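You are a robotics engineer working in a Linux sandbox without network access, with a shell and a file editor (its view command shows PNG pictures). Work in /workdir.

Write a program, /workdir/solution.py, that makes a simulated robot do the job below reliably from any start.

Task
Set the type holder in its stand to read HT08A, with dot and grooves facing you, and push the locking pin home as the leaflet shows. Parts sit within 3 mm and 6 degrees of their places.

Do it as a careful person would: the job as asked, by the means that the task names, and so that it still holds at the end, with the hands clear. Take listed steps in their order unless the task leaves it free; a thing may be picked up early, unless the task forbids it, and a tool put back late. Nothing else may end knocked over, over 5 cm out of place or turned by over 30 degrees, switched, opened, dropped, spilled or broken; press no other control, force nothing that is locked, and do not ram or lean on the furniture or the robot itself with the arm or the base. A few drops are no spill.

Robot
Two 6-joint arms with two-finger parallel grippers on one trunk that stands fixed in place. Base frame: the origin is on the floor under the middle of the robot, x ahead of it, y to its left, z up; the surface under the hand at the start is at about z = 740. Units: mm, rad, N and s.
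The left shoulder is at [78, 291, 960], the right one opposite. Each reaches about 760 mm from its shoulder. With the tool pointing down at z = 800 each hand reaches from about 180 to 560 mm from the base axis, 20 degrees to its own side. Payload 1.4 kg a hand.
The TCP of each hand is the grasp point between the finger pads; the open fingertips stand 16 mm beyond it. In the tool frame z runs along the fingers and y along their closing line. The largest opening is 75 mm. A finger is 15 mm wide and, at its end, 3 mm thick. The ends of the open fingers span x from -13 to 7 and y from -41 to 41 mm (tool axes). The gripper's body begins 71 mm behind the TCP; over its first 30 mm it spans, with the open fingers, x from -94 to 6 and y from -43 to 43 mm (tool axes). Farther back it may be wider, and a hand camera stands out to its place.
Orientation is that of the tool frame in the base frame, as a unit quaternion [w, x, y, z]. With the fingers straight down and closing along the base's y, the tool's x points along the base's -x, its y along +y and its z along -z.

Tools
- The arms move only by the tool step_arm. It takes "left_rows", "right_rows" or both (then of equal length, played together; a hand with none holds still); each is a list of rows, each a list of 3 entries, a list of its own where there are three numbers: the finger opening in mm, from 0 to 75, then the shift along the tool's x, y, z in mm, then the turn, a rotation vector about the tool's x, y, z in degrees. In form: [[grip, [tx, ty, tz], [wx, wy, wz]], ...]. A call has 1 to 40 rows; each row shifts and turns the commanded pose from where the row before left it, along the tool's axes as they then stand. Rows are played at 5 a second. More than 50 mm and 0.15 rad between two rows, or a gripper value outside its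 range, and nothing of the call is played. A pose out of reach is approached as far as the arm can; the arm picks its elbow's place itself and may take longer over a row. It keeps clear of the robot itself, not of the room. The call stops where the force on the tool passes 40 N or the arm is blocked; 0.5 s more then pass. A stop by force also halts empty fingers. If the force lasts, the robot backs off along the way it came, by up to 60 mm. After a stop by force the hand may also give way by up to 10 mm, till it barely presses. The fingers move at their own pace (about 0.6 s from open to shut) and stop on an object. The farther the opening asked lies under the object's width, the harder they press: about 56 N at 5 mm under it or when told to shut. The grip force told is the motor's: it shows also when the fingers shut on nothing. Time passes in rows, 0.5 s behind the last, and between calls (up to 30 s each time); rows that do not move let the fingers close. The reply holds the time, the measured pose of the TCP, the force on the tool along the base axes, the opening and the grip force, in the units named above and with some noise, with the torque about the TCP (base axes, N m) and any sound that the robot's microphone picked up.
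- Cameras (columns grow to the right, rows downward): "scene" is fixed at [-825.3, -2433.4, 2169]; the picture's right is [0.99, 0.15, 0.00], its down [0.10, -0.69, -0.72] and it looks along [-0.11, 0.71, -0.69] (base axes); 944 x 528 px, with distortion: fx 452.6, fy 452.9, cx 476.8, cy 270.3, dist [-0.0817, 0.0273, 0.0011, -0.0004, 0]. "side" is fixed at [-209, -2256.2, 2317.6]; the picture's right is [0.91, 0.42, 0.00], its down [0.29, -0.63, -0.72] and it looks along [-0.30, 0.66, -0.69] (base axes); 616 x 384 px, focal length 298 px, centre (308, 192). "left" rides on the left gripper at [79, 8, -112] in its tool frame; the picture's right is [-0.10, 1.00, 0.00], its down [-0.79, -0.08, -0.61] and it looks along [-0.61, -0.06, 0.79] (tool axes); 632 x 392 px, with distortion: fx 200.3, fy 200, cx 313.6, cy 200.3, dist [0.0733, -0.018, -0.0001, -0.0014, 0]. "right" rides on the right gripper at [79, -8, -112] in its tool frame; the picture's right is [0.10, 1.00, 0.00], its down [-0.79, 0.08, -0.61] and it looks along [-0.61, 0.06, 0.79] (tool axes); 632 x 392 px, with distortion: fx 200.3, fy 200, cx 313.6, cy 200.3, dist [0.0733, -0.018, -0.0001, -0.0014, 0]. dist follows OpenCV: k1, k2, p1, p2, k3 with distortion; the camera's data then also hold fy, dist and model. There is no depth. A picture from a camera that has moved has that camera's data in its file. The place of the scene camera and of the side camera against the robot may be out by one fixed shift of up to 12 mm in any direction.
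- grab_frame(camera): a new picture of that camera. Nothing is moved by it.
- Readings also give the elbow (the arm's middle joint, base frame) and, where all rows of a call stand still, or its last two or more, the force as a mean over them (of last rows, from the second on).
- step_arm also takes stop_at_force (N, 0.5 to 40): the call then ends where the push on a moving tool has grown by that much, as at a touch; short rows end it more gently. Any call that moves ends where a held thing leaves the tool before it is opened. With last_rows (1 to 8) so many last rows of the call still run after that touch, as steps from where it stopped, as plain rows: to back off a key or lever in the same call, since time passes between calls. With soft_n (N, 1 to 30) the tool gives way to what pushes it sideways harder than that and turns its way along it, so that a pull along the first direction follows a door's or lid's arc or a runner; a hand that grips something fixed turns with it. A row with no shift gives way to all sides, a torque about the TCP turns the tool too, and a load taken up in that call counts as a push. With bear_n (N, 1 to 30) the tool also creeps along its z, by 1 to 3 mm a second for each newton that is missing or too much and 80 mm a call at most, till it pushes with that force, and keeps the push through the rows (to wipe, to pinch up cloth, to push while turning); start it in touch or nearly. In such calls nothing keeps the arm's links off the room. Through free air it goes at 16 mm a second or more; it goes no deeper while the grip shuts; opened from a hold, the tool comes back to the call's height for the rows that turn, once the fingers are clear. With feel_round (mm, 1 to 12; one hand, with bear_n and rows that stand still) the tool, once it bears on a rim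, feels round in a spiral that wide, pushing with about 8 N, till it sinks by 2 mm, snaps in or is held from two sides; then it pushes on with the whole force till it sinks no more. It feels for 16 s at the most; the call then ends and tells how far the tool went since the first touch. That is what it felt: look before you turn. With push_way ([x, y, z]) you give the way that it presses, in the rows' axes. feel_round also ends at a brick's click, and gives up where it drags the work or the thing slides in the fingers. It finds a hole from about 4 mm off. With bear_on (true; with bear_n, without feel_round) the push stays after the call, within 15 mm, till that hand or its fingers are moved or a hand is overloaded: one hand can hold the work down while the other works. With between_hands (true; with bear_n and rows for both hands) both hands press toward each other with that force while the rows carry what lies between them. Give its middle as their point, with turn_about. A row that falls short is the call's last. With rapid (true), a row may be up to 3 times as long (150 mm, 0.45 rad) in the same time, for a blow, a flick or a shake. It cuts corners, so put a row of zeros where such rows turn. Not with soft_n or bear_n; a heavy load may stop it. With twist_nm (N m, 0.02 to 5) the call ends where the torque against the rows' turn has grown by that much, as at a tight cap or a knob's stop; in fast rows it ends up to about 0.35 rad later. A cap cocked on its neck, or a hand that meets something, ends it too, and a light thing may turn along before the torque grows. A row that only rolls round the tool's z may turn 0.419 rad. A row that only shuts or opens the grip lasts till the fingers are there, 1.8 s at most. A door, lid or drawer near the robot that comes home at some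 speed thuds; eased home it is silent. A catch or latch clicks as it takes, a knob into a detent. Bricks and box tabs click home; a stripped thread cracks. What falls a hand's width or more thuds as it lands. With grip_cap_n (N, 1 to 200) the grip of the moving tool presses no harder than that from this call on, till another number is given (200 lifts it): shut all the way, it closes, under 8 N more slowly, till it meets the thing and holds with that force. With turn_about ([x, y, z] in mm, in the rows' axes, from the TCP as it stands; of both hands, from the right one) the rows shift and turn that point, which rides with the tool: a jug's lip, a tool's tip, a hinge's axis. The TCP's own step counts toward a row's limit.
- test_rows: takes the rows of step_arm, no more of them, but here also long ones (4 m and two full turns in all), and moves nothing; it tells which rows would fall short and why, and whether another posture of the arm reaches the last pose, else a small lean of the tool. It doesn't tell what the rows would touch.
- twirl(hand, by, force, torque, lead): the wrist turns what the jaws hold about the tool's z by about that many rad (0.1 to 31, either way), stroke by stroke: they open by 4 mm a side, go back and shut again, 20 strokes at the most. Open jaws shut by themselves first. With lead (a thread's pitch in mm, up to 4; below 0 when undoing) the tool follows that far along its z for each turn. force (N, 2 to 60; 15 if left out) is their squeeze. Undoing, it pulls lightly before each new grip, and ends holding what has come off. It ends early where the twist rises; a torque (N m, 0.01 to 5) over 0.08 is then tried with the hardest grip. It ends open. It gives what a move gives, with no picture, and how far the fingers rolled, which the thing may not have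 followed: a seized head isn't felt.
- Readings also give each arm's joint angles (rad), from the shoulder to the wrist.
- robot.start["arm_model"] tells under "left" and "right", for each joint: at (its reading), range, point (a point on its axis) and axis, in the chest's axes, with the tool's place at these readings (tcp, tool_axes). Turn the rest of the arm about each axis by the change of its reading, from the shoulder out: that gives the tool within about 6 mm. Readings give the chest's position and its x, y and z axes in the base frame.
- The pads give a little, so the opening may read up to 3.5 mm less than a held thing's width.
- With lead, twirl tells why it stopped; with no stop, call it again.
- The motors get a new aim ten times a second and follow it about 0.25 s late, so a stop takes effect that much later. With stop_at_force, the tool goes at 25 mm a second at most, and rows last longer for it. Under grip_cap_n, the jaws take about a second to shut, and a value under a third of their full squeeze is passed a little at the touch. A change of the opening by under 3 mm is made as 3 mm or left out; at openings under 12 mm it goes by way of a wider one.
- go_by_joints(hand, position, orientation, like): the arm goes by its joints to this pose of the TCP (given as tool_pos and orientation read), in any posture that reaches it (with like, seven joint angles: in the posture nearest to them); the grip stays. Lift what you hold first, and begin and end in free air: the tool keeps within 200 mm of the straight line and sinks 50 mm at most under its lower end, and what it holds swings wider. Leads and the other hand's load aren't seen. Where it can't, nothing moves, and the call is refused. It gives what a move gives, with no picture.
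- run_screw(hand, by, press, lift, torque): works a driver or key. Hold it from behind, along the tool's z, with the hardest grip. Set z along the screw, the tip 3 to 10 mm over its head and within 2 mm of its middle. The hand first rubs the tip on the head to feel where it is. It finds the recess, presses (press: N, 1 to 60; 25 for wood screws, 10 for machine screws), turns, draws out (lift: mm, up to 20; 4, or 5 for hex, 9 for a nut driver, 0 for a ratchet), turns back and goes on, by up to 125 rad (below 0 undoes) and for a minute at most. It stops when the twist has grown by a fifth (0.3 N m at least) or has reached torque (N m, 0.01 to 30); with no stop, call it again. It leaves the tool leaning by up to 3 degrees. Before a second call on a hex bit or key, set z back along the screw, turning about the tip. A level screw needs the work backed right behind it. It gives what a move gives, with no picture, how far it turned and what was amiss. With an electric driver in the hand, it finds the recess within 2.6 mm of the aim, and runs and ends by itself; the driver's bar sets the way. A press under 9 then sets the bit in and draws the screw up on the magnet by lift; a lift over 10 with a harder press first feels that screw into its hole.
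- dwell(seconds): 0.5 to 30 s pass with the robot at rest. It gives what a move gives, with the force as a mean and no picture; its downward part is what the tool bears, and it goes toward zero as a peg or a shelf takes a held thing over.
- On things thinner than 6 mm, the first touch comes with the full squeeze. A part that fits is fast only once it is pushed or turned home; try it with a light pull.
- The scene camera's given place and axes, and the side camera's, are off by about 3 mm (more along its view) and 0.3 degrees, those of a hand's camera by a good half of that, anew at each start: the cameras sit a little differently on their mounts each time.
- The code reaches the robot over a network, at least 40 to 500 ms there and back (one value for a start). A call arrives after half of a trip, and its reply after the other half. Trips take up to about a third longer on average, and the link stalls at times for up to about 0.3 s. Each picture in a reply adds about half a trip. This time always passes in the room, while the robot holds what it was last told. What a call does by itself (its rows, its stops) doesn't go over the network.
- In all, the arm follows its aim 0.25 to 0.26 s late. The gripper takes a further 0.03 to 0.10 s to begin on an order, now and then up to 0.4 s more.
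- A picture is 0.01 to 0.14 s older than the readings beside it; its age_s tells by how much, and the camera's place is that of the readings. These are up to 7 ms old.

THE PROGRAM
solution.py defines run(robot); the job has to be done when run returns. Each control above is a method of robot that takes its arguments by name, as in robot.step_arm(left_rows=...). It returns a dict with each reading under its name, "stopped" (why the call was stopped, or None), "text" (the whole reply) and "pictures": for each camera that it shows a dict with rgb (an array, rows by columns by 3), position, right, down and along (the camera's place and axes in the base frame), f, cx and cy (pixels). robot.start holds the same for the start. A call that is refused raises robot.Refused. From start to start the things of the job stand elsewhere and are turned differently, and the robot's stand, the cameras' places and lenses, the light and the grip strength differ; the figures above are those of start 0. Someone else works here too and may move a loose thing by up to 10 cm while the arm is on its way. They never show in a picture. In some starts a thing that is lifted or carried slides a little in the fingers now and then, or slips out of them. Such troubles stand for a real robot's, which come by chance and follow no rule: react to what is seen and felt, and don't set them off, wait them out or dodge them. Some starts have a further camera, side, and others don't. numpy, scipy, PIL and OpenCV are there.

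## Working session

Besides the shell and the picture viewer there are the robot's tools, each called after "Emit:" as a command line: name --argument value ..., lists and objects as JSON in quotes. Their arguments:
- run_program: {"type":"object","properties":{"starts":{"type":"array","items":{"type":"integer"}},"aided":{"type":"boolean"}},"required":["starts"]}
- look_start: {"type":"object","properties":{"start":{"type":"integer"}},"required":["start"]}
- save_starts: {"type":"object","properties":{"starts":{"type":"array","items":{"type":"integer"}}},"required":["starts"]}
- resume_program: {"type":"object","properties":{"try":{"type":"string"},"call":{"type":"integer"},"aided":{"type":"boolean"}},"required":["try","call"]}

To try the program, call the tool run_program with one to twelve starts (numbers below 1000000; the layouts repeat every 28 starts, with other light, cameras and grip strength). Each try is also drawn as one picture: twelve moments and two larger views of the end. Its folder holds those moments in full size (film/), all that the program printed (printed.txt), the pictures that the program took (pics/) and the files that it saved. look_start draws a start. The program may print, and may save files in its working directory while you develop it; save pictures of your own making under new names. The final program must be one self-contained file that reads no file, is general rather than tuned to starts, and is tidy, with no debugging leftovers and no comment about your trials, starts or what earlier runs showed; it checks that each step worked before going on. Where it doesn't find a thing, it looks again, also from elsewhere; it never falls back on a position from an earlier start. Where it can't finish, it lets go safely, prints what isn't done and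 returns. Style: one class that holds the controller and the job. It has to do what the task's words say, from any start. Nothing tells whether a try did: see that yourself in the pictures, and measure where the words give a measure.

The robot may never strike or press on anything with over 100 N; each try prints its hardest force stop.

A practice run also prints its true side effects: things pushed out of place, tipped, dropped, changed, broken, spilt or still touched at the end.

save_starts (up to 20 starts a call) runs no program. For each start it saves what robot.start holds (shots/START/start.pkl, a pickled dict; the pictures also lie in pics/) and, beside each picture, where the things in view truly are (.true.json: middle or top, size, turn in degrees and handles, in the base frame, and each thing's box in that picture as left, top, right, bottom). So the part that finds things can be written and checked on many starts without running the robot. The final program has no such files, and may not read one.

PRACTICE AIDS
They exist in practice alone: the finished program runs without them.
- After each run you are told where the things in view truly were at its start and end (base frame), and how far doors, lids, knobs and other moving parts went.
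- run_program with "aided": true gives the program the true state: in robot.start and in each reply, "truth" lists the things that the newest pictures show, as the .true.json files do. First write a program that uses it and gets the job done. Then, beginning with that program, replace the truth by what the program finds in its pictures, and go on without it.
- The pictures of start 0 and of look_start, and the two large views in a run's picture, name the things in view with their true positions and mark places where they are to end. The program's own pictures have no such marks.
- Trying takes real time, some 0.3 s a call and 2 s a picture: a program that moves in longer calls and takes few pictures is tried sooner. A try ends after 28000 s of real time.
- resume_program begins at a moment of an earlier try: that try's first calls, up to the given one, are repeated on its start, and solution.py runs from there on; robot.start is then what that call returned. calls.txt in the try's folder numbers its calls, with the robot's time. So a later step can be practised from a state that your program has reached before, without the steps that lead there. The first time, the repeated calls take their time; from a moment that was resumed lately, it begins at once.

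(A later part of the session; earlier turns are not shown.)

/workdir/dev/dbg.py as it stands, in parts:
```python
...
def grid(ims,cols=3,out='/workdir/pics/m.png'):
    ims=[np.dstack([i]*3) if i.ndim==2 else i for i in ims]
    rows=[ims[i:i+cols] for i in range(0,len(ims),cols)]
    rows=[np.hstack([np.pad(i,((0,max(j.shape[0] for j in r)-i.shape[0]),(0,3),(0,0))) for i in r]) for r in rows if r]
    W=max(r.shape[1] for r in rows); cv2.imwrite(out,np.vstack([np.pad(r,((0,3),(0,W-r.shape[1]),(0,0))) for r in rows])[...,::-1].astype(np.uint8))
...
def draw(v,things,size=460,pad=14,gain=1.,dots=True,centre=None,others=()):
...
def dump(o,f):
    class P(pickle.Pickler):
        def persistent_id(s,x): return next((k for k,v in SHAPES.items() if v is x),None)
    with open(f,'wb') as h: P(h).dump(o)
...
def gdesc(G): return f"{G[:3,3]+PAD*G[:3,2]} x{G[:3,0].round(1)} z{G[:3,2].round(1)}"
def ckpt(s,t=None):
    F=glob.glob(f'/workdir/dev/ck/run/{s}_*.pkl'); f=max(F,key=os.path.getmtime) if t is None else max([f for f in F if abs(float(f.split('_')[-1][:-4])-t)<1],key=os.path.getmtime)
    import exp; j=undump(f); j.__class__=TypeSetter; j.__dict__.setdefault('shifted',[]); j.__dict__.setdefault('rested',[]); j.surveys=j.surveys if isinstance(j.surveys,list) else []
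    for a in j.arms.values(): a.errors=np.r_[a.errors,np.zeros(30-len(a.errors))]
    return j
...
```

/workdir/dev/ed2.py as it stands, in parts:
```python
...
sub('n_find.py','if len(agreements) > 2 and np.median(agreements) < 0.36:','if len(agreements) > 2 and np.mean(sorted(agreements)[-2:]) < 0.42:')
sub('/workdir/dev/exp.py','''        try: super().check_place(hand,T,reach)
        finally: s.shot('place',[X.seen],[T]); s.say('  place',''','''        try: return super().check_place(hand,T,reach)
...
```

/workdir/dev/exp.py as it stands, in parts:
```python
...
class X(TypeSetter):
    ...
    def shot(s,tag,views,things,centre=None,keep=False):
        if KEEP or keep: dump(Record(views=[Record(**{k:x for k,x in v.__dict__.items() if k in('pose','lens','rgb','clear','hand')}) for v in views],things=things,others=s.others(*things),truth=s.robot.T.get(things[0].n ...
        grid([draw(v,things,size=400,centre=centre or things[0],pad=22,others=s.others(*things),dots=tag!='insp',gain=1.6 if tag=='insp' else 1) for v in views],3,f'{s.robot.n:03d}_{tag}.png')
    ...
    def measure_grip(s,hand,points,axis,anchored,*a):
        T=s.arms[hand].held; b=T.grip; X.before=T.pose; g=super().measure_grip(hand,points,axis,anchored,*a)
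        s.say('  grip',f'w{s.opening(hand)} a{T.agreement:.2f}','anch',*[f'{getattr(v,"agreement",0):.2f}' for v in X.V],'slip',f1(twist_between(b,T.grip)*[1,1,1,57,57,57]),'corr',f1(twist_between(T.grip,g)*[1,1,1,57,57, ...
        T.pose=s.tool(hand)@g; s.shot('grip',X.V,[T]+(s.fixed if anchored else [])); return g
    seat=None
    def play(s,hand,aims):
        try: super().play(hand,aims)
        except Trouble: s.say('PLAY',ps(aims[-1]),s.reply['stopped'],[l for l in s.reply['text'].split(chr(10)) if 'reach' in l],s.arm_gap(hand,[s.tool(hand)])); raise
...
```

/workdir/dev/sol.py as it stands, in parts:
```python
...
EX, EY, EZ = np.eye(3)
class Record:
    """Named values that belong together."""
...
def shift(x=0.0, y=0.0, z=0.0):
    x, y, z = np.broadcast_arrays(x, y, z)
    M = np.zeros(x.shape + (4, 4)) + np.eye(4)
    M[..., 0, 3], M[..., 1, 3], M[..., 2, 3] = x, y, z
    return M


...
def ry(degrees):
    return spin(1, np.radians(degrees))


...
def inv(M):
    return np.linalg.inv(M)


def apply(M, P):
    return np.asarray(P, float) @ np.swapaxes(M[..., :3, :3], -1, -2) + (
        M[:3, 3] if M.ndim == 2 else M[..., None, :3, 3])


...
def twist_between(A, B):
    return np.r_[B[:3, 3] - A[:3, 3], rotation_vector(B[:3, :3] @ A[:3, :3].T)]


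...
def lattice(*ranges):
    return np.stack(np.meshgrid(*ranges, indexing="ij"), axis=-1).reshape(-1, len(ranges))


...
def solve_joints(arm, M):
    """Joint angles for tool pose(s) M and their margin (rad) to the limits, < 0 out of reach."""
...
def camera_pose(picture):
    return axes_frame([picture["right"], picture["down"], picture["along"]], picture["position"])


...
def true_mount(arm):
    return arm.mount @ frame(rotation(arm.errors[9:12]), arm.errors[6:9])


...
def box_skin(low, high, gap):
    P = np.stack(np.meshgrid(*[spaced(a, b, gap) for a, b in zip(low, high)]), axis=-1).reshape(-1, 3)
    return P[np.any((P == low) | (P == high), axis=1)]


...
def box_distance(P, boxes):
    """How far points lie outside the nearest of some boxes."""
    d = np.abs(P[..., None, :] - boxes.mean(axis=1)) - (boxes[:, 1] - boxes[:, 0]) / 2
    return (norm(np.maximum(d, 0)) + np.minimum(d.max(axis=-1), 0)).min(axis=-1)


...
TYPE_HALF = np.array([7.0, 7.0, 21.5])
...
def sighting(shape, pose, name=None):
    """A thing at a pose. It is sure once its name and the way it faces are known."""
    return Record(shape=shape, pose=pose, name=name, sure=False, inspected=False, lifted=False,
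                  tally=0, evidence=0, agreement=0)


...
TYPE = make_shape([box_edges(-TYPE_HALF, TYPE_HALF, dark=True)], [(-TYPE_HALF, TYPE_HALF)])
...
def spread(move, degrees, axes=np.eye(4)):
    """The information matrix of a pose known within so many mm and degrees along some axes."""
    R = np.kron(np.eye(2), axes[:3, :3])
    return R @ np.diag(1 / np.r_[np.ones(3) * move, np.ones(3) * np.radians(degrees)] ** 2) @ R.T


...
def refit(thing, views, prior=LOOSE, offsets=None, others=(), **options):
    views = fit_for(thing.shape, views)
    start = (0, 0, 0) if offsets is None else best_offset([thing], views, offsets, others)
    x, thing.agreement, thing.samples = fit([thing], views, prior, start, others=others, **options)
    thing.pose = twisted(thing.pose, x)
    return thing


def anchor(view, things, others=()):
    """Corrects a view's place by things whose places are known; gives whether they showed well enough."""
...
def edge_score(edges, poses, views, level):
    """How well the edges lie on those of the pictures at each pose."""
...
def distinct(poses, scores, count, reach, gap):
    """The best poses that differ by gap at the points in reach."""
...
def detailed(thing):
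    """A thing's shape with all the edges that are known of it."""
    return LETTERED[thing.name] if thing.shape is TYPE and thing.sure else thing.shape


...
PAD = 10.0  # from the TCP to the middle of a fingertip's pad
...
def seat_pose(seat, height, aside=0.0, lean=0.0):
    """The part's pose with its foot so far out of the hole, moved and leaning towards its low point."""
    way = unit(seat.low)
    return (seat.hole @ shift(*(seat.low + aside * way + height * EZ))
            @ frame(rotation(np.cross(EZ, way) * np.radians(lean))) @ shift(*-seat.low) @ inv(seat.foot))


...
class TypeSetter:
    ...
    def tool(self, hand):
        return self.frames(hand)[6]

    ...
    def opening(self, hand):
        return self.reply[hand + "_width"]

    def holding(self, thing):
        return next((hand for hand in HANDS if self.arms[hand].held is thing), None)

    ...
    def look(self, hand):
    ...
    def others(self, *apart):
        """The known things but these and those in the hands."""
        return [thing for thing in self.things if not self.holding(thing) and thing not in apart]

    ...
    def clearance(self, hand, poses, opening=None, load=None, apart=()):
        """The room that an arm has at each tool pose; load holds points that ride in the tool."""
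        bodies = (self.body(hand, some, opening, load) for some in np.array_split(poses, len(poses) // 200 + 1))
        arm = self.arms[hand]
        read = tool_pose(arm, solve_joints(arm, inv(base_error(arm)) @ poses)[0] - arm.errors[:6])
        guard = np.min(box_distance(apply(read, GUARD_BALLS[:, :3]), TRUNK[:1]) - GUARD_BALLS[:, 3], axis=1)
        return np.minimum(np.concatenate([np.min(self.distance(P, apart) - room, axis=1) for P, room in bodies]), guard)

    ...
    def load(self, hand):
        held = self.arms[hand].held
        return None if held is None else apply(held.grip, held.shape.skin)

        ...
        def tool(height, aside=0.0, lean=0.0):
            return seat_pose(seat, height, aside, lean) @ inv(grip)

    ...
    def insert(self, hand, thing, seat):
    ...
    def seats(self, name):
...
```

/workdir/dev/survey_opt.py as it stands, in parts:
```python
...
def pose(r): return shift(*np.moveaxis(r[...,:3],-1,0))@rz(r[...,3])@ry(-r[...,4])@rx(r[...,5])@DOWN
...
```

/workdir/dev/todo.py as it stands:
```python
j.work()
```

```bash
cd /workdir && sed -i 's/cut -c1-70 $d\/prints.txt |/grep -v "!! stopped" $d\/prints.txt | sed -E "s\/stopped in row [0-9]+ \\([a-z]+ hand\\): \/\/" | cut -c1-70 |/' E; ./E 42 43 44 45
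```

```text
42: 1 The holder reads HT08A and is locked.;1 the left arm stopped short: the held thing left the tool; the commande;1 the type 0 is not in the grip;3 the type T didn't go in;1 the type T is not where it was; 0 exc
43: 1 The holder reads HT08A and is locked.; 0 exc
44: 1 The holder reads HT08A and is locked.;3 the type T didn't go in; 0 exc
45: 1 The holder reads HT08A and is locked.;3 the holder is not in the grip;3 the left arm stopped short: the held thing left the tool; the commande;1 the type A is not in the grip;1 the type A is not where it was; 0 exc
```

```bash
cd /workdir && for s in 42 44; do ./L $s | awk '/CK T/{p=1} /CK 0/{p=0} p' | grep -v 'CK\|place\|didn' | cut -c1-175 | sed -E 's/^\[([0-9]+) t[0-9]+\]/\1/' | head -30; done
```

```text
177 plan T left c6.5 o30 [ 3.  0. 15.] x[-0.9  0.  -0.3] z[ 0.3  0.  -0.9] low [7.0 -7.0 0.0]
196   grip w12.9 a0.54 anch 0.58 0.66 slip [-1.4 0.5 1.7 0.6 -0.9 -0.4] corr [2.0 -0.5 -2.5 0.5 -0.4 -0.4]
199   grip w12.9 a0.33 anch 0.58 0.63 slip [0.4 0.0 -1.1 -0.1 0.5 0.1] corr [-2.6 -2.7 -4.1 -0.4 0.2 -0.4]
208   lead False [-2.8 3.3 -0.6]5 [0.4 -0.4 -0.8]1 [1.2 -1.7 2.3]16
210 plan T left c4.3 oinf [ 2.02 -0.66 15.2 ] x[-0.9  0.  -0.3] z[ 0.3  0.  -0.9] low [7.0 -7.0 0.0]
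215   grip w12.9 a0.59 anch 0.56 0.62 slip [-0.1 0.2 0.8 0.2 1.8 -0.5] corr [0.2 -1.9 -2.8 0.2 0.5 -0.3]
218   grip w12.9 a0.36 anch 0.59 0.63 slip [0.5 0.0 -0.2 -0.0 0.5 0.1] corr [-0.8 -1.0 -4.7 -0.5 0.6 -0.7]
227   lead False [-6.8 5.4 -4.9]6 [-1.1 -1.3 -8.5]7 [10.4 -9.0 -9.7]11
229 plan T left c11.4 oinf [ 1.59 -0.93 16.01] x[-0.9  0.  -0.4] z[ 0.4  0.  -0.9] low [7.0 -7.0 0.0]
233   grip w12.9 a0.35 anch 0.54 0.61 slip [-1.0 0.1 -12.1 -0.2 2.9 0.1] corr [1.2 -1.5 -1.9 0.2 0.0 -0.6]
238   grip w12.9 a0.28 anch 0.49 0.57 slip [0.4 -0.0 -0.4 0.0 0.1 0.0] corr [0.6 -1.8 -0.8 -0.2 0.2 -0.6]
247   lead False [-6.0 0.6 -4.3]1 [-1.2 -9.2 -9.4]-0 [1.9 -13.4 -11.1]-1
249 plan T left c16.4 oinf [ 5.48 -0.89  4.47] x[-0.9  0.  -0.4] z[ 0.4  0.  -0.9] rest [260.  -40.  761.5] [  0.   0. -90.]
253   ONE VIEW
253   grip w12.9 a0.40 anch 0.00 slip [1.2 0.1 -2.5 -0.2 -2.3 0.2] corr [2.5 -2.2 -1.1 0.2 -0.2 0.2]
260   down 18 -16.9
264 plan T right c7.5 o30 [ 3. -0. 11.] x[ 0.8 -0.  -0.6] z[-0.6  0.  -0.8] low [7.0 7.0 0.0]
267 !! the type T is not where it was
279   find T [260.83 -26.88 746.39] [ -83.86   89.95 -173.29] unread 1
279 plan T left c23.6 o30 [-3.  0.  0.] x[ 0.  0. -1.] z[1. 0. 0.] rest [300. 320. 747.] [45. 90.  0.]
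296   ONE VIEW
296   grip w12.9 a0.61 anch 0.00 slip [-4.6 0.6 5.7 0.2 -0.3 0.2] corr [1.5 -0.6 -0.4 0.1 0.1 0.1]
305   down 10 -5.7
309 plan T left c10.4 o30 [-3.  0. 15.] x[-0.5  0.  -0.9] z[ 0.9  0.  -0.5] low [7.0 7.0 0.0]
327   grip w12.9 a0.67 anch 0.65 0.65 slip [-1.4 0.7 1.8 0.2 0.0 0.1] corr [2.0 -1.5 -0.6 -0.3 -0.1 -1.2]
330   grip w12.9 a0.72 anch 0.52 0.64 slip [0.4 0.1 0.3 0.0 0.1 -0.0] corr [1.6 -1.6 -0.9 -0.1 -0.2 -0.4]
341   lead True [-2.7 -6.1 -2.5]6 [1.0 -0.2 -3.9]-1 [0.3 0.2 -9.6]-2 [1.2 -0.7 -10.9]1 [0.6 -0.7 -9.3]-4
349   seat a0.41 [0.63, 0.55] [0.4 0.5 1.0 -0.4 0.2 -0.3] 
180 plan T left c14.6 o30 [-3.  0.  0.] x[ 1.  -0.   0.2] z[ 0.2 -0.  -1. ] low [7.0 -7.0 0.0]
194   grip w13.0 a0.61 anch 0.63 0.70 slip [1.5 -0.5 0.3 -0.1 0.4 -0.5] corr [2.7 0.6 -1.8 -0.4 -0.5 0.2]
197   grip w13.0 a0.63 anch 0.63 0.70 slip [0.4 0.1 -0.7 -0.1 0.1 -0.0] corr [1.7 0.9 -0.6 -0.1 -0.5 0.0]
203   lead False [-1.5 2.3 0.3]10 [1.1 -5.5 -1.2]-0 [8.8 -6.9 1.6]5
205 plan T left c8.1 oinf [-4.86 -0.43 -0.64] x[ 1.  -0.   0.2] z[ 0.2  0.  -1. ] low [7.0 -7.0 0.0]
211   grip w13.0 a0.65 anch 0.63 0.68 slip [0.5 0.1 -1.1 -0.1 -0.3 0.1] corr [1.5 0.1 0.3 -0.7 -0.2 0.0]
214   grip w13.0 a0.56 anch 0.64 0.70 slip [-0.1 -0.2 0.1 -0.1 0.4 0.1] corr [1.5 0.7 0.3 -0.4 -0.5 0.3]
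225   lead False [-3.1 2.8 -3.0]3 [0.8 -0.9 -4.9]-1 [10.3 -2.2 -0.6]7
227 plan T left c15.3 oinf [-5.04 -0.47 -1.67] x[ 1.  -0.   0.2] z[ 0.2  0.  -1. ] low [7.0 -7.0 0.0]
233   grip w13.0 a0.60 anch 0.63 0.70 slip [0.4 0.3 -0.5 -0.2 -0.3 -0.1] corr [1.8 0.6 0.5 -0.5 -0.2 0.2]
236   grip w13.0 a0.60 anch 0.64 0.70 slip [-0.2 -0.3 0.3 -0.0 0.2 0.0] corr [1.5 0.3 0.3 -0.4 -0.4 0.2]
245   lead False [-4.1 4.3 -1.2]1 [2.2 -1.9 -1.1]4 [9.1 -2.4 2.3]5
247 plan T left c16.2 oinf [-5.23 -0.48 -1.96] x[ 1.  -0.   0.2] z[ 0.2  0.  -1. ] rest [520.  320.  761.5] [ 0.  0. 90.]
250   ONE VIEW
250   grip w13.0 a0.65 anch 0.00 slip [-0.9 0.0 1.4 0.1 -0.4 0.0] corr [-0.3 -0.0 -0.2 0.2 -0.1 -0.1]
258   down 6 -2.7
262 plan T left c7.8 o30 [ 3.  0. 15.] x[-0.9  0.  -0.3] z[ 0.3  0.  -0.9] low [7.0 -7.0 0.0]
276   grip w13.1 a0.68 anch 0.64 0.68 slip [-0.3 -0.2 -1.5 1.0 -0.6 -0.6] corr [-0.2 0.3 -0.1 0.7 0.2 0.1]
279   grip w13.1 a0.64 anch 0.62 0.66 slip [0.4 0.1 -0.7 -0.3 0.0 0.0] corr [-0.5 0.4 -0.2 0.4 0.2 -0.4]
285   lead True [-5.1 3.5 -3.0]4 [1.0 -0.6 -4.4]-1 [2.1 -1.1 -7.7]-0 [1.1 -0.3 -15.0]1 [0.6 -0.3 -20.0]3
293   seat a0.64 [0.68, 0.64] [-0.1 0.2 0.7 -0.1 -0.0 -0.3] 
```

```bash
cd /workdir && grep "CK T" runs/090_start44/log.txt | head -3; python3 - <<'EOF'
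import sys; sys.path.insert(0,'/workdir/dev')
from dbg import *
import re
for s in (44,42):
    t=float(re.findall(r't(\d+)\] == CK T',open(f'runs/090_start{s}/log.txt').read())[1])
    j=ckpt(s,t); T=j.parts['T']; h=j.holding(T); seat=j.seats('T')[1]; G=inv(T.grip)
    print(s,h,gdesc(G),seat.low,seat.lean)
    stages=[seat_pose(seat,seat.hover,0,seat.lean),seat_pose(seat,-2,-seat.bias,seat.lean),seat_pose(seat,-1,0,seat.lean),seat_pose(seat,-3,0,seat.lean/2),seat_pose(seat,2),seat_pose(seat,-3),seat_pose(seat,-8),seat_pose(seat,-11),seat_pose(seat,-20)]
    for op in (13,18,23): print(op,j.clearance(h,np.array(stages)@G,op,apart=[T]))
    H=j.parts['H']; print('type to H',[box_distance(apply(inv(H.pose)@P,box_skin(-TYPE_HALF,TYPE_HALF,2)),TYPE.boxes).min().round(1) for P in stages])
import cv2
d='/workdir/runs/090_start4'
I=[cv2.imread(d+f) for f in ('4/197_grip.png','2/199_grip.png','2/233_grip.png')]
W=max(i.shape[1] for i in I); cv2.imwrite('/workdir/pics/m.png',np.vstack([np.pad(i,((0,0),(0,W-i.shape[1]),(0,0))) for i in I]))
EOF
```

```text
[180 t364] == CK T
[205 t418] == CK T
[227 t462] == CK T
44 left [-4.86 -0.43 -0.64] x[ 1.  -0.   0.2] z[ 0.2  0.  -1. ] [ 7. -7.  0.] 21.0
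13 [27.94 -0.11  4.4  -1.02 -0.63 -0.67 -1.38 -1.79 -5.27]
18 [27.95  1.16  4.49 -0.7   1.85  1.67  1.12  0.29 -4.85]
23 [27.98  3.54  4.59  1.22  4.35  3.91  3.52  2.78 -2.47]
type to H [np.float64(13.4), np.float64(-0.2), np.float64(3.9), np.float64(3.6), np.float64(3.4), np.float64(3.4), np.float64(3.4), np.float64(3.4), np.float64(3.3)]
42 left [ 2.02 -0.66 15.2 ] x[-0.9  0.  -0.3] z[ 0.3  0.  -0.9] [ 7. -7.  0.] 21.0
13 [62.47 12.93 18.14 12.91 10.78  8.11  6.97  5.47  2.11]
18 [62.03 13.73 18.59 13.13 11.21  8.4   7.37  5.73  2.17]
23 [61.69 14.91 19.05 13.36 11.63  8.94  7.96  6.46  3.41]
type to H [np.float64(13.2), np.float64(-0.2), np.float64(3.9), np.float64(3.5), np.float64(3.4), np.float64(3.3), np.float64(3.3), np.float64(3.2), np.float64(3.2)]
```

View /workdir/pics/m.png

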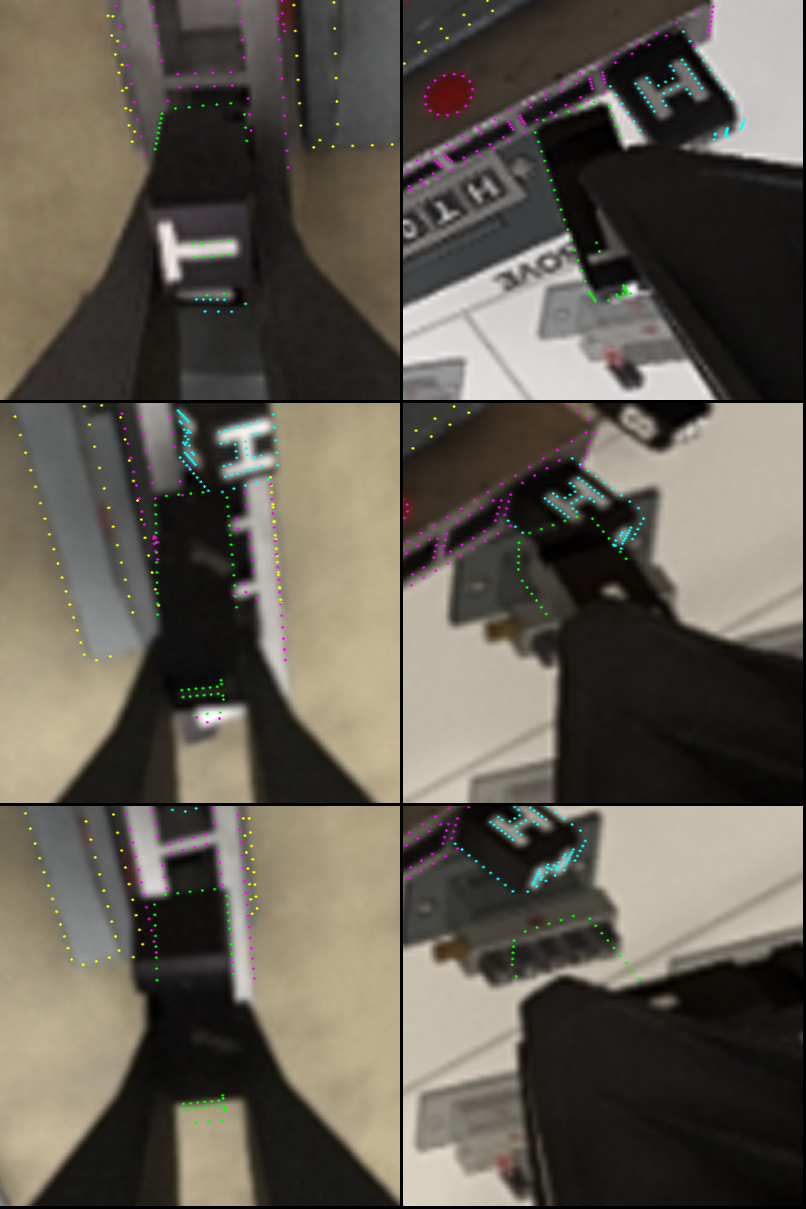

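```bash
cd /workdir && ls runs/090_start42/pics | grep -E '^(19[0-9]|21[0-9]|23[0-9])' | tr '\n' ' '; python3 -c "
import json,glob; f=sorted(glob.glob('runs/090_start42/pics/19*.json'))[0]; print(json.load(open(f)))"; sed -n '190,199p' runs/090_start42/calls.txt | tr '\n' ';'
```

```text
211_left.json 211_left.png 213_left.json 213_left.png 231_left.json 231_left.png 232_right.json 232_right.png 190 360.5 s step_arm;191 366.5 s step_arm;192 367.9 s step_arm;193 367.9 s grab_frame;194 368.9 s test_rows;195 372.3 s step_arm;196 372.4 s grab_frame;197 374.7 s step_arm;198 374.7 s grab_frame;199 375.0 s grab_frame;Traceback (most recent call last):
  File "<string>", line 2, in <module>
    import json,glob; f=sorted(glob.glob('runs/090_start42/pics/19*.json'))[0]; print(json.load(open(f)))
                        ~~~~~~~~~~~~~~~~~~~~~~~~~~~~~~~~~~~~~~~~~~~~~~~~~~~^^^
IndexError: list index out of range
```

```bash
cd /workdir && ls runs/090_start42/pics | grep png | wc -l; ls runs/090_start42/pics | grep png | tr '\n' ' ' | cut -c1-900; cat > /tmp/e5.py <<'EOF'
import sys
sys.path.insert(0,'dev'); from sub import sub
sub('dev/exp.py',"T.pose=s.tool(hand)@g; s.shot('grip',X.V,[T]+(s.fixed if anchored else [])); return g","""T.pose=s.tool(hand)@g; s.shot('grip',X.V,[T]+(s.fixed if anchored else []))
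        if T.shape is TYPE or T.agreement<0.42:
            dump(Record(views=[Record(**{k:x for k,x in v.__dict__.items() if k in('pose','lens','rgb','clear','hand','trusted')}) for v in X.V],thing=T,before=b,others=s.others(),mount=true_mount(s.arms[hand]),anchored=anchored,again=bool(a and a[0]),width=s.opening(hand)),f'{s.robot.n:03d}_mg.pkl')
        return g""")
EOF
python3 /tmp/e5.py
```

```text
141
000_left.png 000_right.png 000_scene.png 000_side.png 005_right.png 009_right.png 013_right.png 017_right.png 021_right.png 025_right.png 029_right.png 032_right.png 036_right.png 041_left.png 045_left.png 048_left.png 052_left.png 056_left.png 059_left.png 063_left.png 067_left.png 071_left.png 074_left.png 078_left.png 081_left.png 083_left.png 095_left.png 097_right.png 102_left.png 104_right.png 120_left.png 122_left.png 136_left.png 140_right.png 142_left.png 145_right.png 163_left.png 167_left.png 169_left.png 171_left.png 181_left.png 185_right.png 187_left.png 188_right.png 205_left.png 209_left.png 211_left.png 213_left.png 226_left.png 229_right.png 231_left.png 232_right.png 249_left.png 250_right.png 252_left.png 253_right.png 268_left.png 269_right.png 271_left.png 274_right.png 291_left.png 306_right.png 308_right.png 310_right.png 312_right.png 314_right.png 316_right.png 
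```

```bash
cd /workdir && cat >> dev/dbg.py <<'EOF'

def repic(j,d,names,widths):
    """Rebuilds views from a run's pictures; names holds one picture of each hand."""
    import json
    P={}
    for n in names:
        p=json.load(open(f'{d}/pics/{n}.json')); p['rgb']=cv2.imread(f'{d}/pics/{n}.png')[...,::-1].copy(); h=n.split('_')[1]; P[h]=p
        a=j.arms[h]; a.q=solve_joints(a,camera_pose(p)@inv(a.mount))[0]; j.reply[h+'_width']=widths[h]
    j.robot=Record(grab_frame=lambda camera:{'pictures':P})
    return [j.look(n.split('_')[1]) for n in names]
EOF
cat > /tmp/t1.py <<'EOF'
import sys; sys.path.insert(0,'/workdir/dev')
from dbg import *
import re,json
d='runs/090_start42'
print(json.load(open(d+'/pics/231_left.json')).keys())
t=float(re.findall(r't(\d+)\] == CK T',open(d+'/log.txt').read())[1])
j=ckpt(42,t); T=j.parts['T']; g0=T.grip; ims=[]
for names in (['231_left','232_right'],['252_left','253_right'],['268_left','269_right']):
    V=repic(j,d,names,dict(left=12.9,right=75))
    for v in V: anchor(v,j.fixed,j.others(*j.fixed))
    tool=V[0].pose@inv(true_mount(j.arms['left'])); shape=detailed(T); others=j.others()
    x,z,pitch=lattice(range(-20,21,2),range(-20,31,2),range(-180,180,4)).T
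    S=shift(x,0,z+PAD)@ry(pitch)@shift(z=-PAD); slid=S@g0
    k=box_distance(apply(inv(slid),[PAD*EZ])[:,0],shape.boxes)<7; slid=tool@slid[k]
    t0=time.time(); sc=edge_score(shape.sketch,slid,V,1); print(len(slid),time.time()-t0)
    F=[]
    for P in [tool@g0,*distinct(slid,sc,14,shape.boxes[0],5)]:
        s=sighting(shape,P)
        for r in ((4,3,2,2,1.5),(2,1.5,1.5)): refit(s,V,spread((3,.7,3),(.7,4,.7),tool),others=others,reaches=r,wobble=.3)
        F.append(s); print(round(s.agreement,2),int(s.samples),(twist_between(g0,inv(tool)@s.pose)*[1,1,1,57,57,57]).round()[[0,2,4]],end='; ')
    b=max(F,key=lambda s:s.agreement); ims+=[draw(v,[b],size=300,pad=25,others=others,gain=1.5) for v in V]; print()
grid(ims,2)
EOF
python3 /tmp/t1.py
```

```text
dict_keys(['position', 'right', 'down', 'along', 'f', 'cx', 'cy', 'fy', 'dist', 'model', 'age_s'])
23300 0.31908345222473145
0.41 78 [ 1. -2.  1.]; 0.28 69 [ 0. -7. 16.]; 0.26 102 [ 22. -13.  76.]; 0.23 54 [ 1. -9. 26.]; 0.31 78 [-11.   4. -11.]; 0.29 74 [-2. -2. 22.]; 0.39 76 [ 2. -4. -0.]; 0.22 65 [  4. -16.  16.]; 0.23 108 [-5. 14. -4.]; 0.28 94 [-6.  7. 16.]; 0.37 77 [ 1. -0.  1.]; 0.39 76 [ 3. -4. -1.]; 0.24 106 [ 21. -13.  90.]; 0.22 68 [  6. -20.  10.]; 0.28 97 [ 20. -12.  81.]; 
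23300 0.2688577175140381
0.37 82 [1. 1. 3.]; 0.26 75 [ 14. -15. 101.]; 0.23 74 [ 11. -10.  17.]; 0.25 80 [ 13. -15.  13.]; 0.21 76 [ 7. -1. 30.]; 0.25 76 [ 16. -18.  82.]; 0.2 76 [ 7. -0. 31.]; 0.2 66 [ 11. -13.  30.]; 0.35 68 [ 12. -15.  90.]; 0.26 72 [ 14. -16.  85.]; 0.32 71 [ 13. -13.  96.]; 0.23 77 [ 16. -17.  80.]; 0.24 77 [ 7.  1. 24.]; 0.2 82 [ 11. -12.  17.]; 0.3 70 [ 11. -11.  86.]; 
23300 0.3309309482574463
0.31 92 [  1.   1. -10.]; 0.44 74 [ 12. -22. 103.]; 0.45 65 [ 11. -23.  97.]; 0.42 82 [ 13. -21. 110.]; 0.38 91 [ 18. -20.  79.]; 0.34 89 [ 15. -24. 112.]; 0.55 73 [ 11. -22. 120.]; 0.48 88 [ 12. -17. 128.]; 0.38 91 [ 18. -20.  78.]; 0.32 83 [ 14. -21.  98.]; 0.4 74 [ 13. -20.  79.]; 0.46 79 [ 10. -15. 125.]; 0.4 71 [ 11. -18. 102.]; 0.33 99 [ 19. -25. 107.]; 0.36 95 [ 15. -20. 121.]; 
```

View /workdir/pics/m.png

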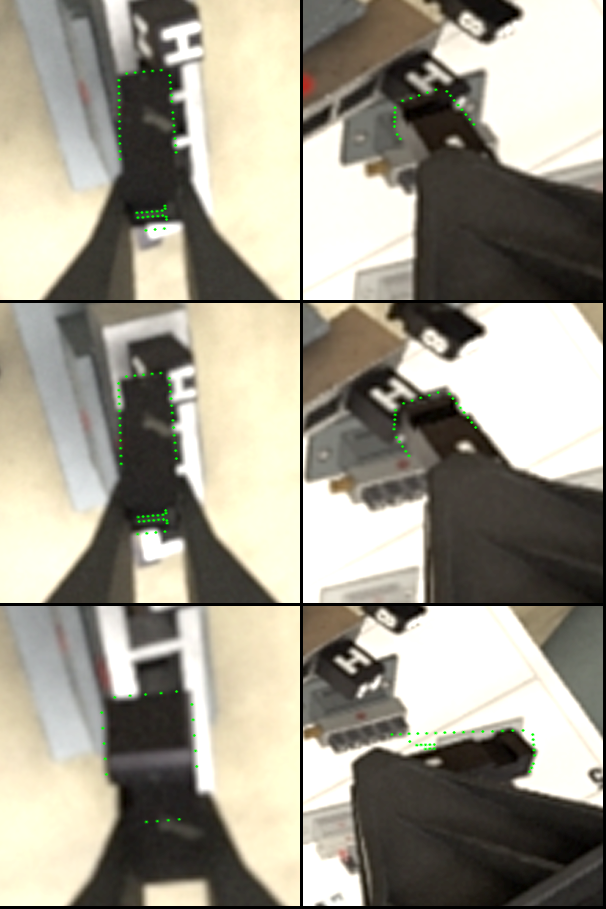

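```bash
cd /workdir; wc -l src/*.py; cat src/p_plan.py
```

```text
   206 src/a_geom.py
   203 src/b_cam.py
   129 src/c_hand.py
   287 src/d_shape.py
   292 src/e_room.py
   162 src/f_read.py
   155 src/g_hold.py
   335 src/m_ctrl.py
   166 src/n_find.py
   137 src/p_plan.py
   438 src/q_job.py
  2510 total

    # ------------------------------------------------------------ planning

    def effort(self, hand, tools, lift=35, held=False):
        """A quick guess of how awkward it is to come down to each tool pose; inf where it can't be done.

        Here and below, a grip that is held and measured needs less to spare than one that is only planned."""
        tilt, held = np.degrees(np.arccos(np.clip(-tools[:, 2, 2], -1, 1))), np.broadcast_to(held, len(tools))
        costs, some = np.full(len(tools), np.inf), np.flatnonzero(tilt < 62 + 6 * held)
        corners = apply(shift(z=2 * held[some]) @ tools[some], HAND_CORNERS)
        inside = (corners[..., 2] - CORNER_ROOM > TABLE - 1) & (corners[..., 1] < self.room.wall - 12)
        some = some[inside.all(axis=1)]
        margin = solve_joints(self.arms[hand], np.array([tools[some], shift(z=lift) @ tools[some]]))[1].min(axis=0)
        margin = np.maximum(margin + 0.05 * held[some], 0.08)
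        costs[some] = np.where(margin > 0.08, (tilt[some] / 35) ** 2 + (0.2 / margin) ** 2, np.inf)
        failures = sum(alike(tools, failed) for side, failed in self.failures if side == hand)
        across = np.maximum(tools[:, 1, 3] * (1 if hand == "right" else -1) - 150, 0) / 40
        return costs + across + 2.0 * failures ** 2

    def access(self, hand, thing, pose, grasps, skews=np.zeros(3), held=False, barred=np.inf):
        """The cost of each grasp of a thing at a pose, and the opening to come with."""
        tools, widths, held = askew(pose @ grasps, skews), span(thing.shape, grasps), np.broadcast_to(held, len(grasps))
        yaw, lean, _ = np.abs(skews).T
        efforts = self.effort(hand, tools, held=held) + 0.125 * yaw + 0.2 * lean
        efforts[(yaw + lean > 0) & (widths > ENDWISE)] = np.inf
        widths = widths + 3 * np.round((yaw * (0.26 + 0.02 * widths) + 0.15 * lean) / 3)
        costs, openings = np.full(len(grasps), np.inf), np.zeros(len(grasps))
        for width, (play, price) in product(np.unique(widths[np.isfinite(efforts)]), ((16, 0), (8, 1.5))):
            opening = round(min(width + play, 75))
            some = np.flatnonzero((widths == width) & (costs > efforts + price + 1))
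            way = moved(tools[some], np.array([0, 12, 30])[:, None, None] * way_up(tools[some])).reshape(-1, 4, 4)
            room = self.clearance(hand, way, opening, apart=[thing])
            if thing.shape is HOLDER:
                P = apply(inv(pose) @ way, hand_points(opening)[0][::3])
                room[box_distance(P, HOLDER.boxes).min(axis=1) < 3] = -9
            cost = efforts[some] + price + crowding(room.reshape(3, -1).min(axis=0) + 2 * held[some], barred)
            openings[some[cost < costs[some]]] = opening
            costs[some] = np.minimum(costs[some], cost)
        return costs, openings

    def skewed_access(self, hand, thing, rounds):
        """As access, with the best skew for each grasp that so many rounds of a random search find."""
        grasps, random = thing.shape.grasps, np.random.default_rng(len(self.failures))
        stubby = thing.shape is PIN or thing.shape is TYPE and abs(thing.pose[2, 2]) > 0.7
        limits = np.minimum(SKEW, np.where(stubby & (span(thing.shape, grasps) > 5), JAMMING, 90)[:, None])
        costs, openings, skews = np.full(len(grasps), np.inf), np.zeros(len(grasps)), np.zeros((len(grasps), 3))
        for k in range(rounds + 1):
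            some = np.arange(len(grasps)) if k < 5 else np.argsort(costs + thing.shape.costs)[:20].repeat(8)
            tries = limits[some] * random.uniform(-1, 1, (len(some), 3)) * (k > 0)
            tries = tries if k < 5 else np.clip(skews[some] + 0.75 ** (k - 2) * tries, -limits[some], limits[some])
            found = self.access(hand, thing, thing.pose, grasps[some], tries, barred=99)
            for i, angles, cost, opening in zip(some, tries, *found):
                if cost < costs[i]:
                    costs[i], openings[i], skews[i] = cost, opening, angles
        return np.where(costs < 99, costs, np.inf), openings, skews

    def seating(self, hand, thing, seat, grasps, held=False):
        """The cost of seating a part with each grasp."""
        if hand not in seat.hands:
            return np.full(len(grasps), np.inf)
        stages = [seat_pose(seat, seat.hover, 0, seat.lean), seat_pose(seat, -1, 0, seat.lean), seat_pose(seat, 2),
                  seat_pose(seat, -seat.least), seat_pose(seat, -seat.depth)]
        costs = seat.cost + np.max([self.effort(hand, stage @ grasps, 0, held) for stage in stages[:-1]], axis=0)
        costs[span(thing.shape, grasps) != thing.shape.size[1]] = np.inf
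        some = np.flatnonzero(np.isfinite(costs))
        room = [self.clearance(hand, stage @ grasps[some], thing.shape.size[1] + 4, apart=[thing]) for stage in stages]
        costs[some] += crowding(np.min(room[:-1], axis=0) + 1.5 * np.broadcast_to(held, len(grasps))[some])
        costs[some] += room[-1] < 1.5
        return costs

    def table_room(self, P, thing):
        """How far the spots under points are from the table's rim and from all that stands on it but the thing."""
        return at_voxels(self.room.table[..., None], P) * self.distance(P * [1, 1, 0] + (TABLE + 7) * EZ, [thing])

    def open_places(self, thing):
        """Frames on open parts of the table, and the cost of taking a part to each."""
        spots, radii = lattice(range(240, 600, 20), range(-200, 400, 20), [TABLE]), np.arange(0, 105, 8)
        free = np.all(self.table_room(spots[:, None, None] + radii[:, None, None] * SPOKES, thing) > 6, axis=2)
        free = radii[np.cumprod(free, axis=1).sum(axis=1) - 1] * free[:, 0]
        to_stand = norm(spots - self.stand.pose[:3, 3])
        costs = (120 / (free + 1.0) + norm(spots - thing.pose[:3, 3]) / 400 + to_stand / 600
                 + 9 * (free < min(thing.shape.reach, 30) + 10) + 9 * (to_stand < 110))
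        places = distinct(shift(*spots.T), -costs, 10, np.zeros((1, 3)), 60)
        return places, costs[cKDTree(spots).query(places[:, :3, 3])[1]]

    def resting_places(self, thing):
        """Poses in which a part could stand on open parts of the table, and their costs."""
        rests = [(place @ rz(yaw) @ rest, near + cost * (1 if thing.sure else 5))
                 for place, near in zip(*self.open_places(thing)) if near < 9
                 for rest, cost in thing.shape.rests for yaw in range(0, 360, 45)]
        poses, costs = np.array([pose for pose, _ in rests]).reshape(-1, 4, 4), np.array([cost for _, cost in rests])
        P = apply(poses, thing.shape.skin[::4])
        costs += sum(3.0 * alike(poses, rest) for name, rest in self.rested if name == thing.name)
        fits = np.all(self.table_room(P[:, :, None] + 14 * SPOKES[::4], thing) > 6, axis=(1, 2))
        return poses[fits], costs[fits]

    def plan(self, thing, seats, only, rounds):
        """The next carry of a part, or None: to its "seat", else to a "rest" where it can be gripped anew.

        only may name one of the two. Without seats any rest will do, and failing that the part is laid down anyhow."""
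        grasps, weak, bearer = thing.shape.grasps, thing.shape.costs, self.holding(thing)
        if bearer:
            grasps, weak = np.concatenate([grasps, [inv(thing.grip)]]), np.r_[weak, np.inf]
            start, openings, skews = np.full((3, 2, len(grasps)), np.inf)
            start[HANDS.index(bearer), -1] = 0
        else:
            start, openings, skews = map(np.array, zip(*[self.skewed_access(hand, thing, rounds) for hand in HANDS]))
            start += weak
        if not np.isfinite(start).any():
            return None

        def carry(costs, **goal):
            side, k = np.unravel_index(costs.argmin(), costs.shape)[-2:]
            return Record(hand=HANDS[side], grasp=grasps[k], opening=openings[side, k], skew=skews[side, k],
                          cost=costs.min(), **goal)

        direct, finish, held = None, None, np.isinf(weak)
        if seats:
            ways = np.array([[self.seating(hand, thing, seat, grasps, held) for hand in HANDS] for seat in seats])
            finish, k = ways.min(axis=0), np.min(start + ways, axis=(1, 2)).argmin()
            if only != "rest" and np.isfinite(start + ways[k]).any():
                direct = carry(start + ways[k], seat=seats[k])
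            if only == "seat" or direct and direct.cost < finish.min() + REGRASP:
                return direct
        rests, prices = self.resting_places(thing)
        efforts = np.array([[self.effort(hand, rest @ grasps, held=held) for hand in HANDS] for rest in rests])
        efforts, checked = efforts + crowding(16), np.zeros(len(rests), bool)
        while len(rests):
            doubts = np.where(checked, 0, 0.3 * checked.sum() if checked.sum() < 48 else np.inf)
            costs, chain = cheapest_chain(start, efforts, prices + doubts, weak, finish)
            if not costs.min() < (direct.cost if direct else np.inf):
                break
            if checked[chain].all():
                return carry(costs, seat=None, rest=rests[chain[0]])
            k = chain[checked[chain].argmin()]
            efforts[k], checked[k] = [self.access(hand, thing, rests[k], grasps, held=held)[0] for hand in HANDS], True
        return direct if seats else carry(start + 99, seat=None, rest=None)
```

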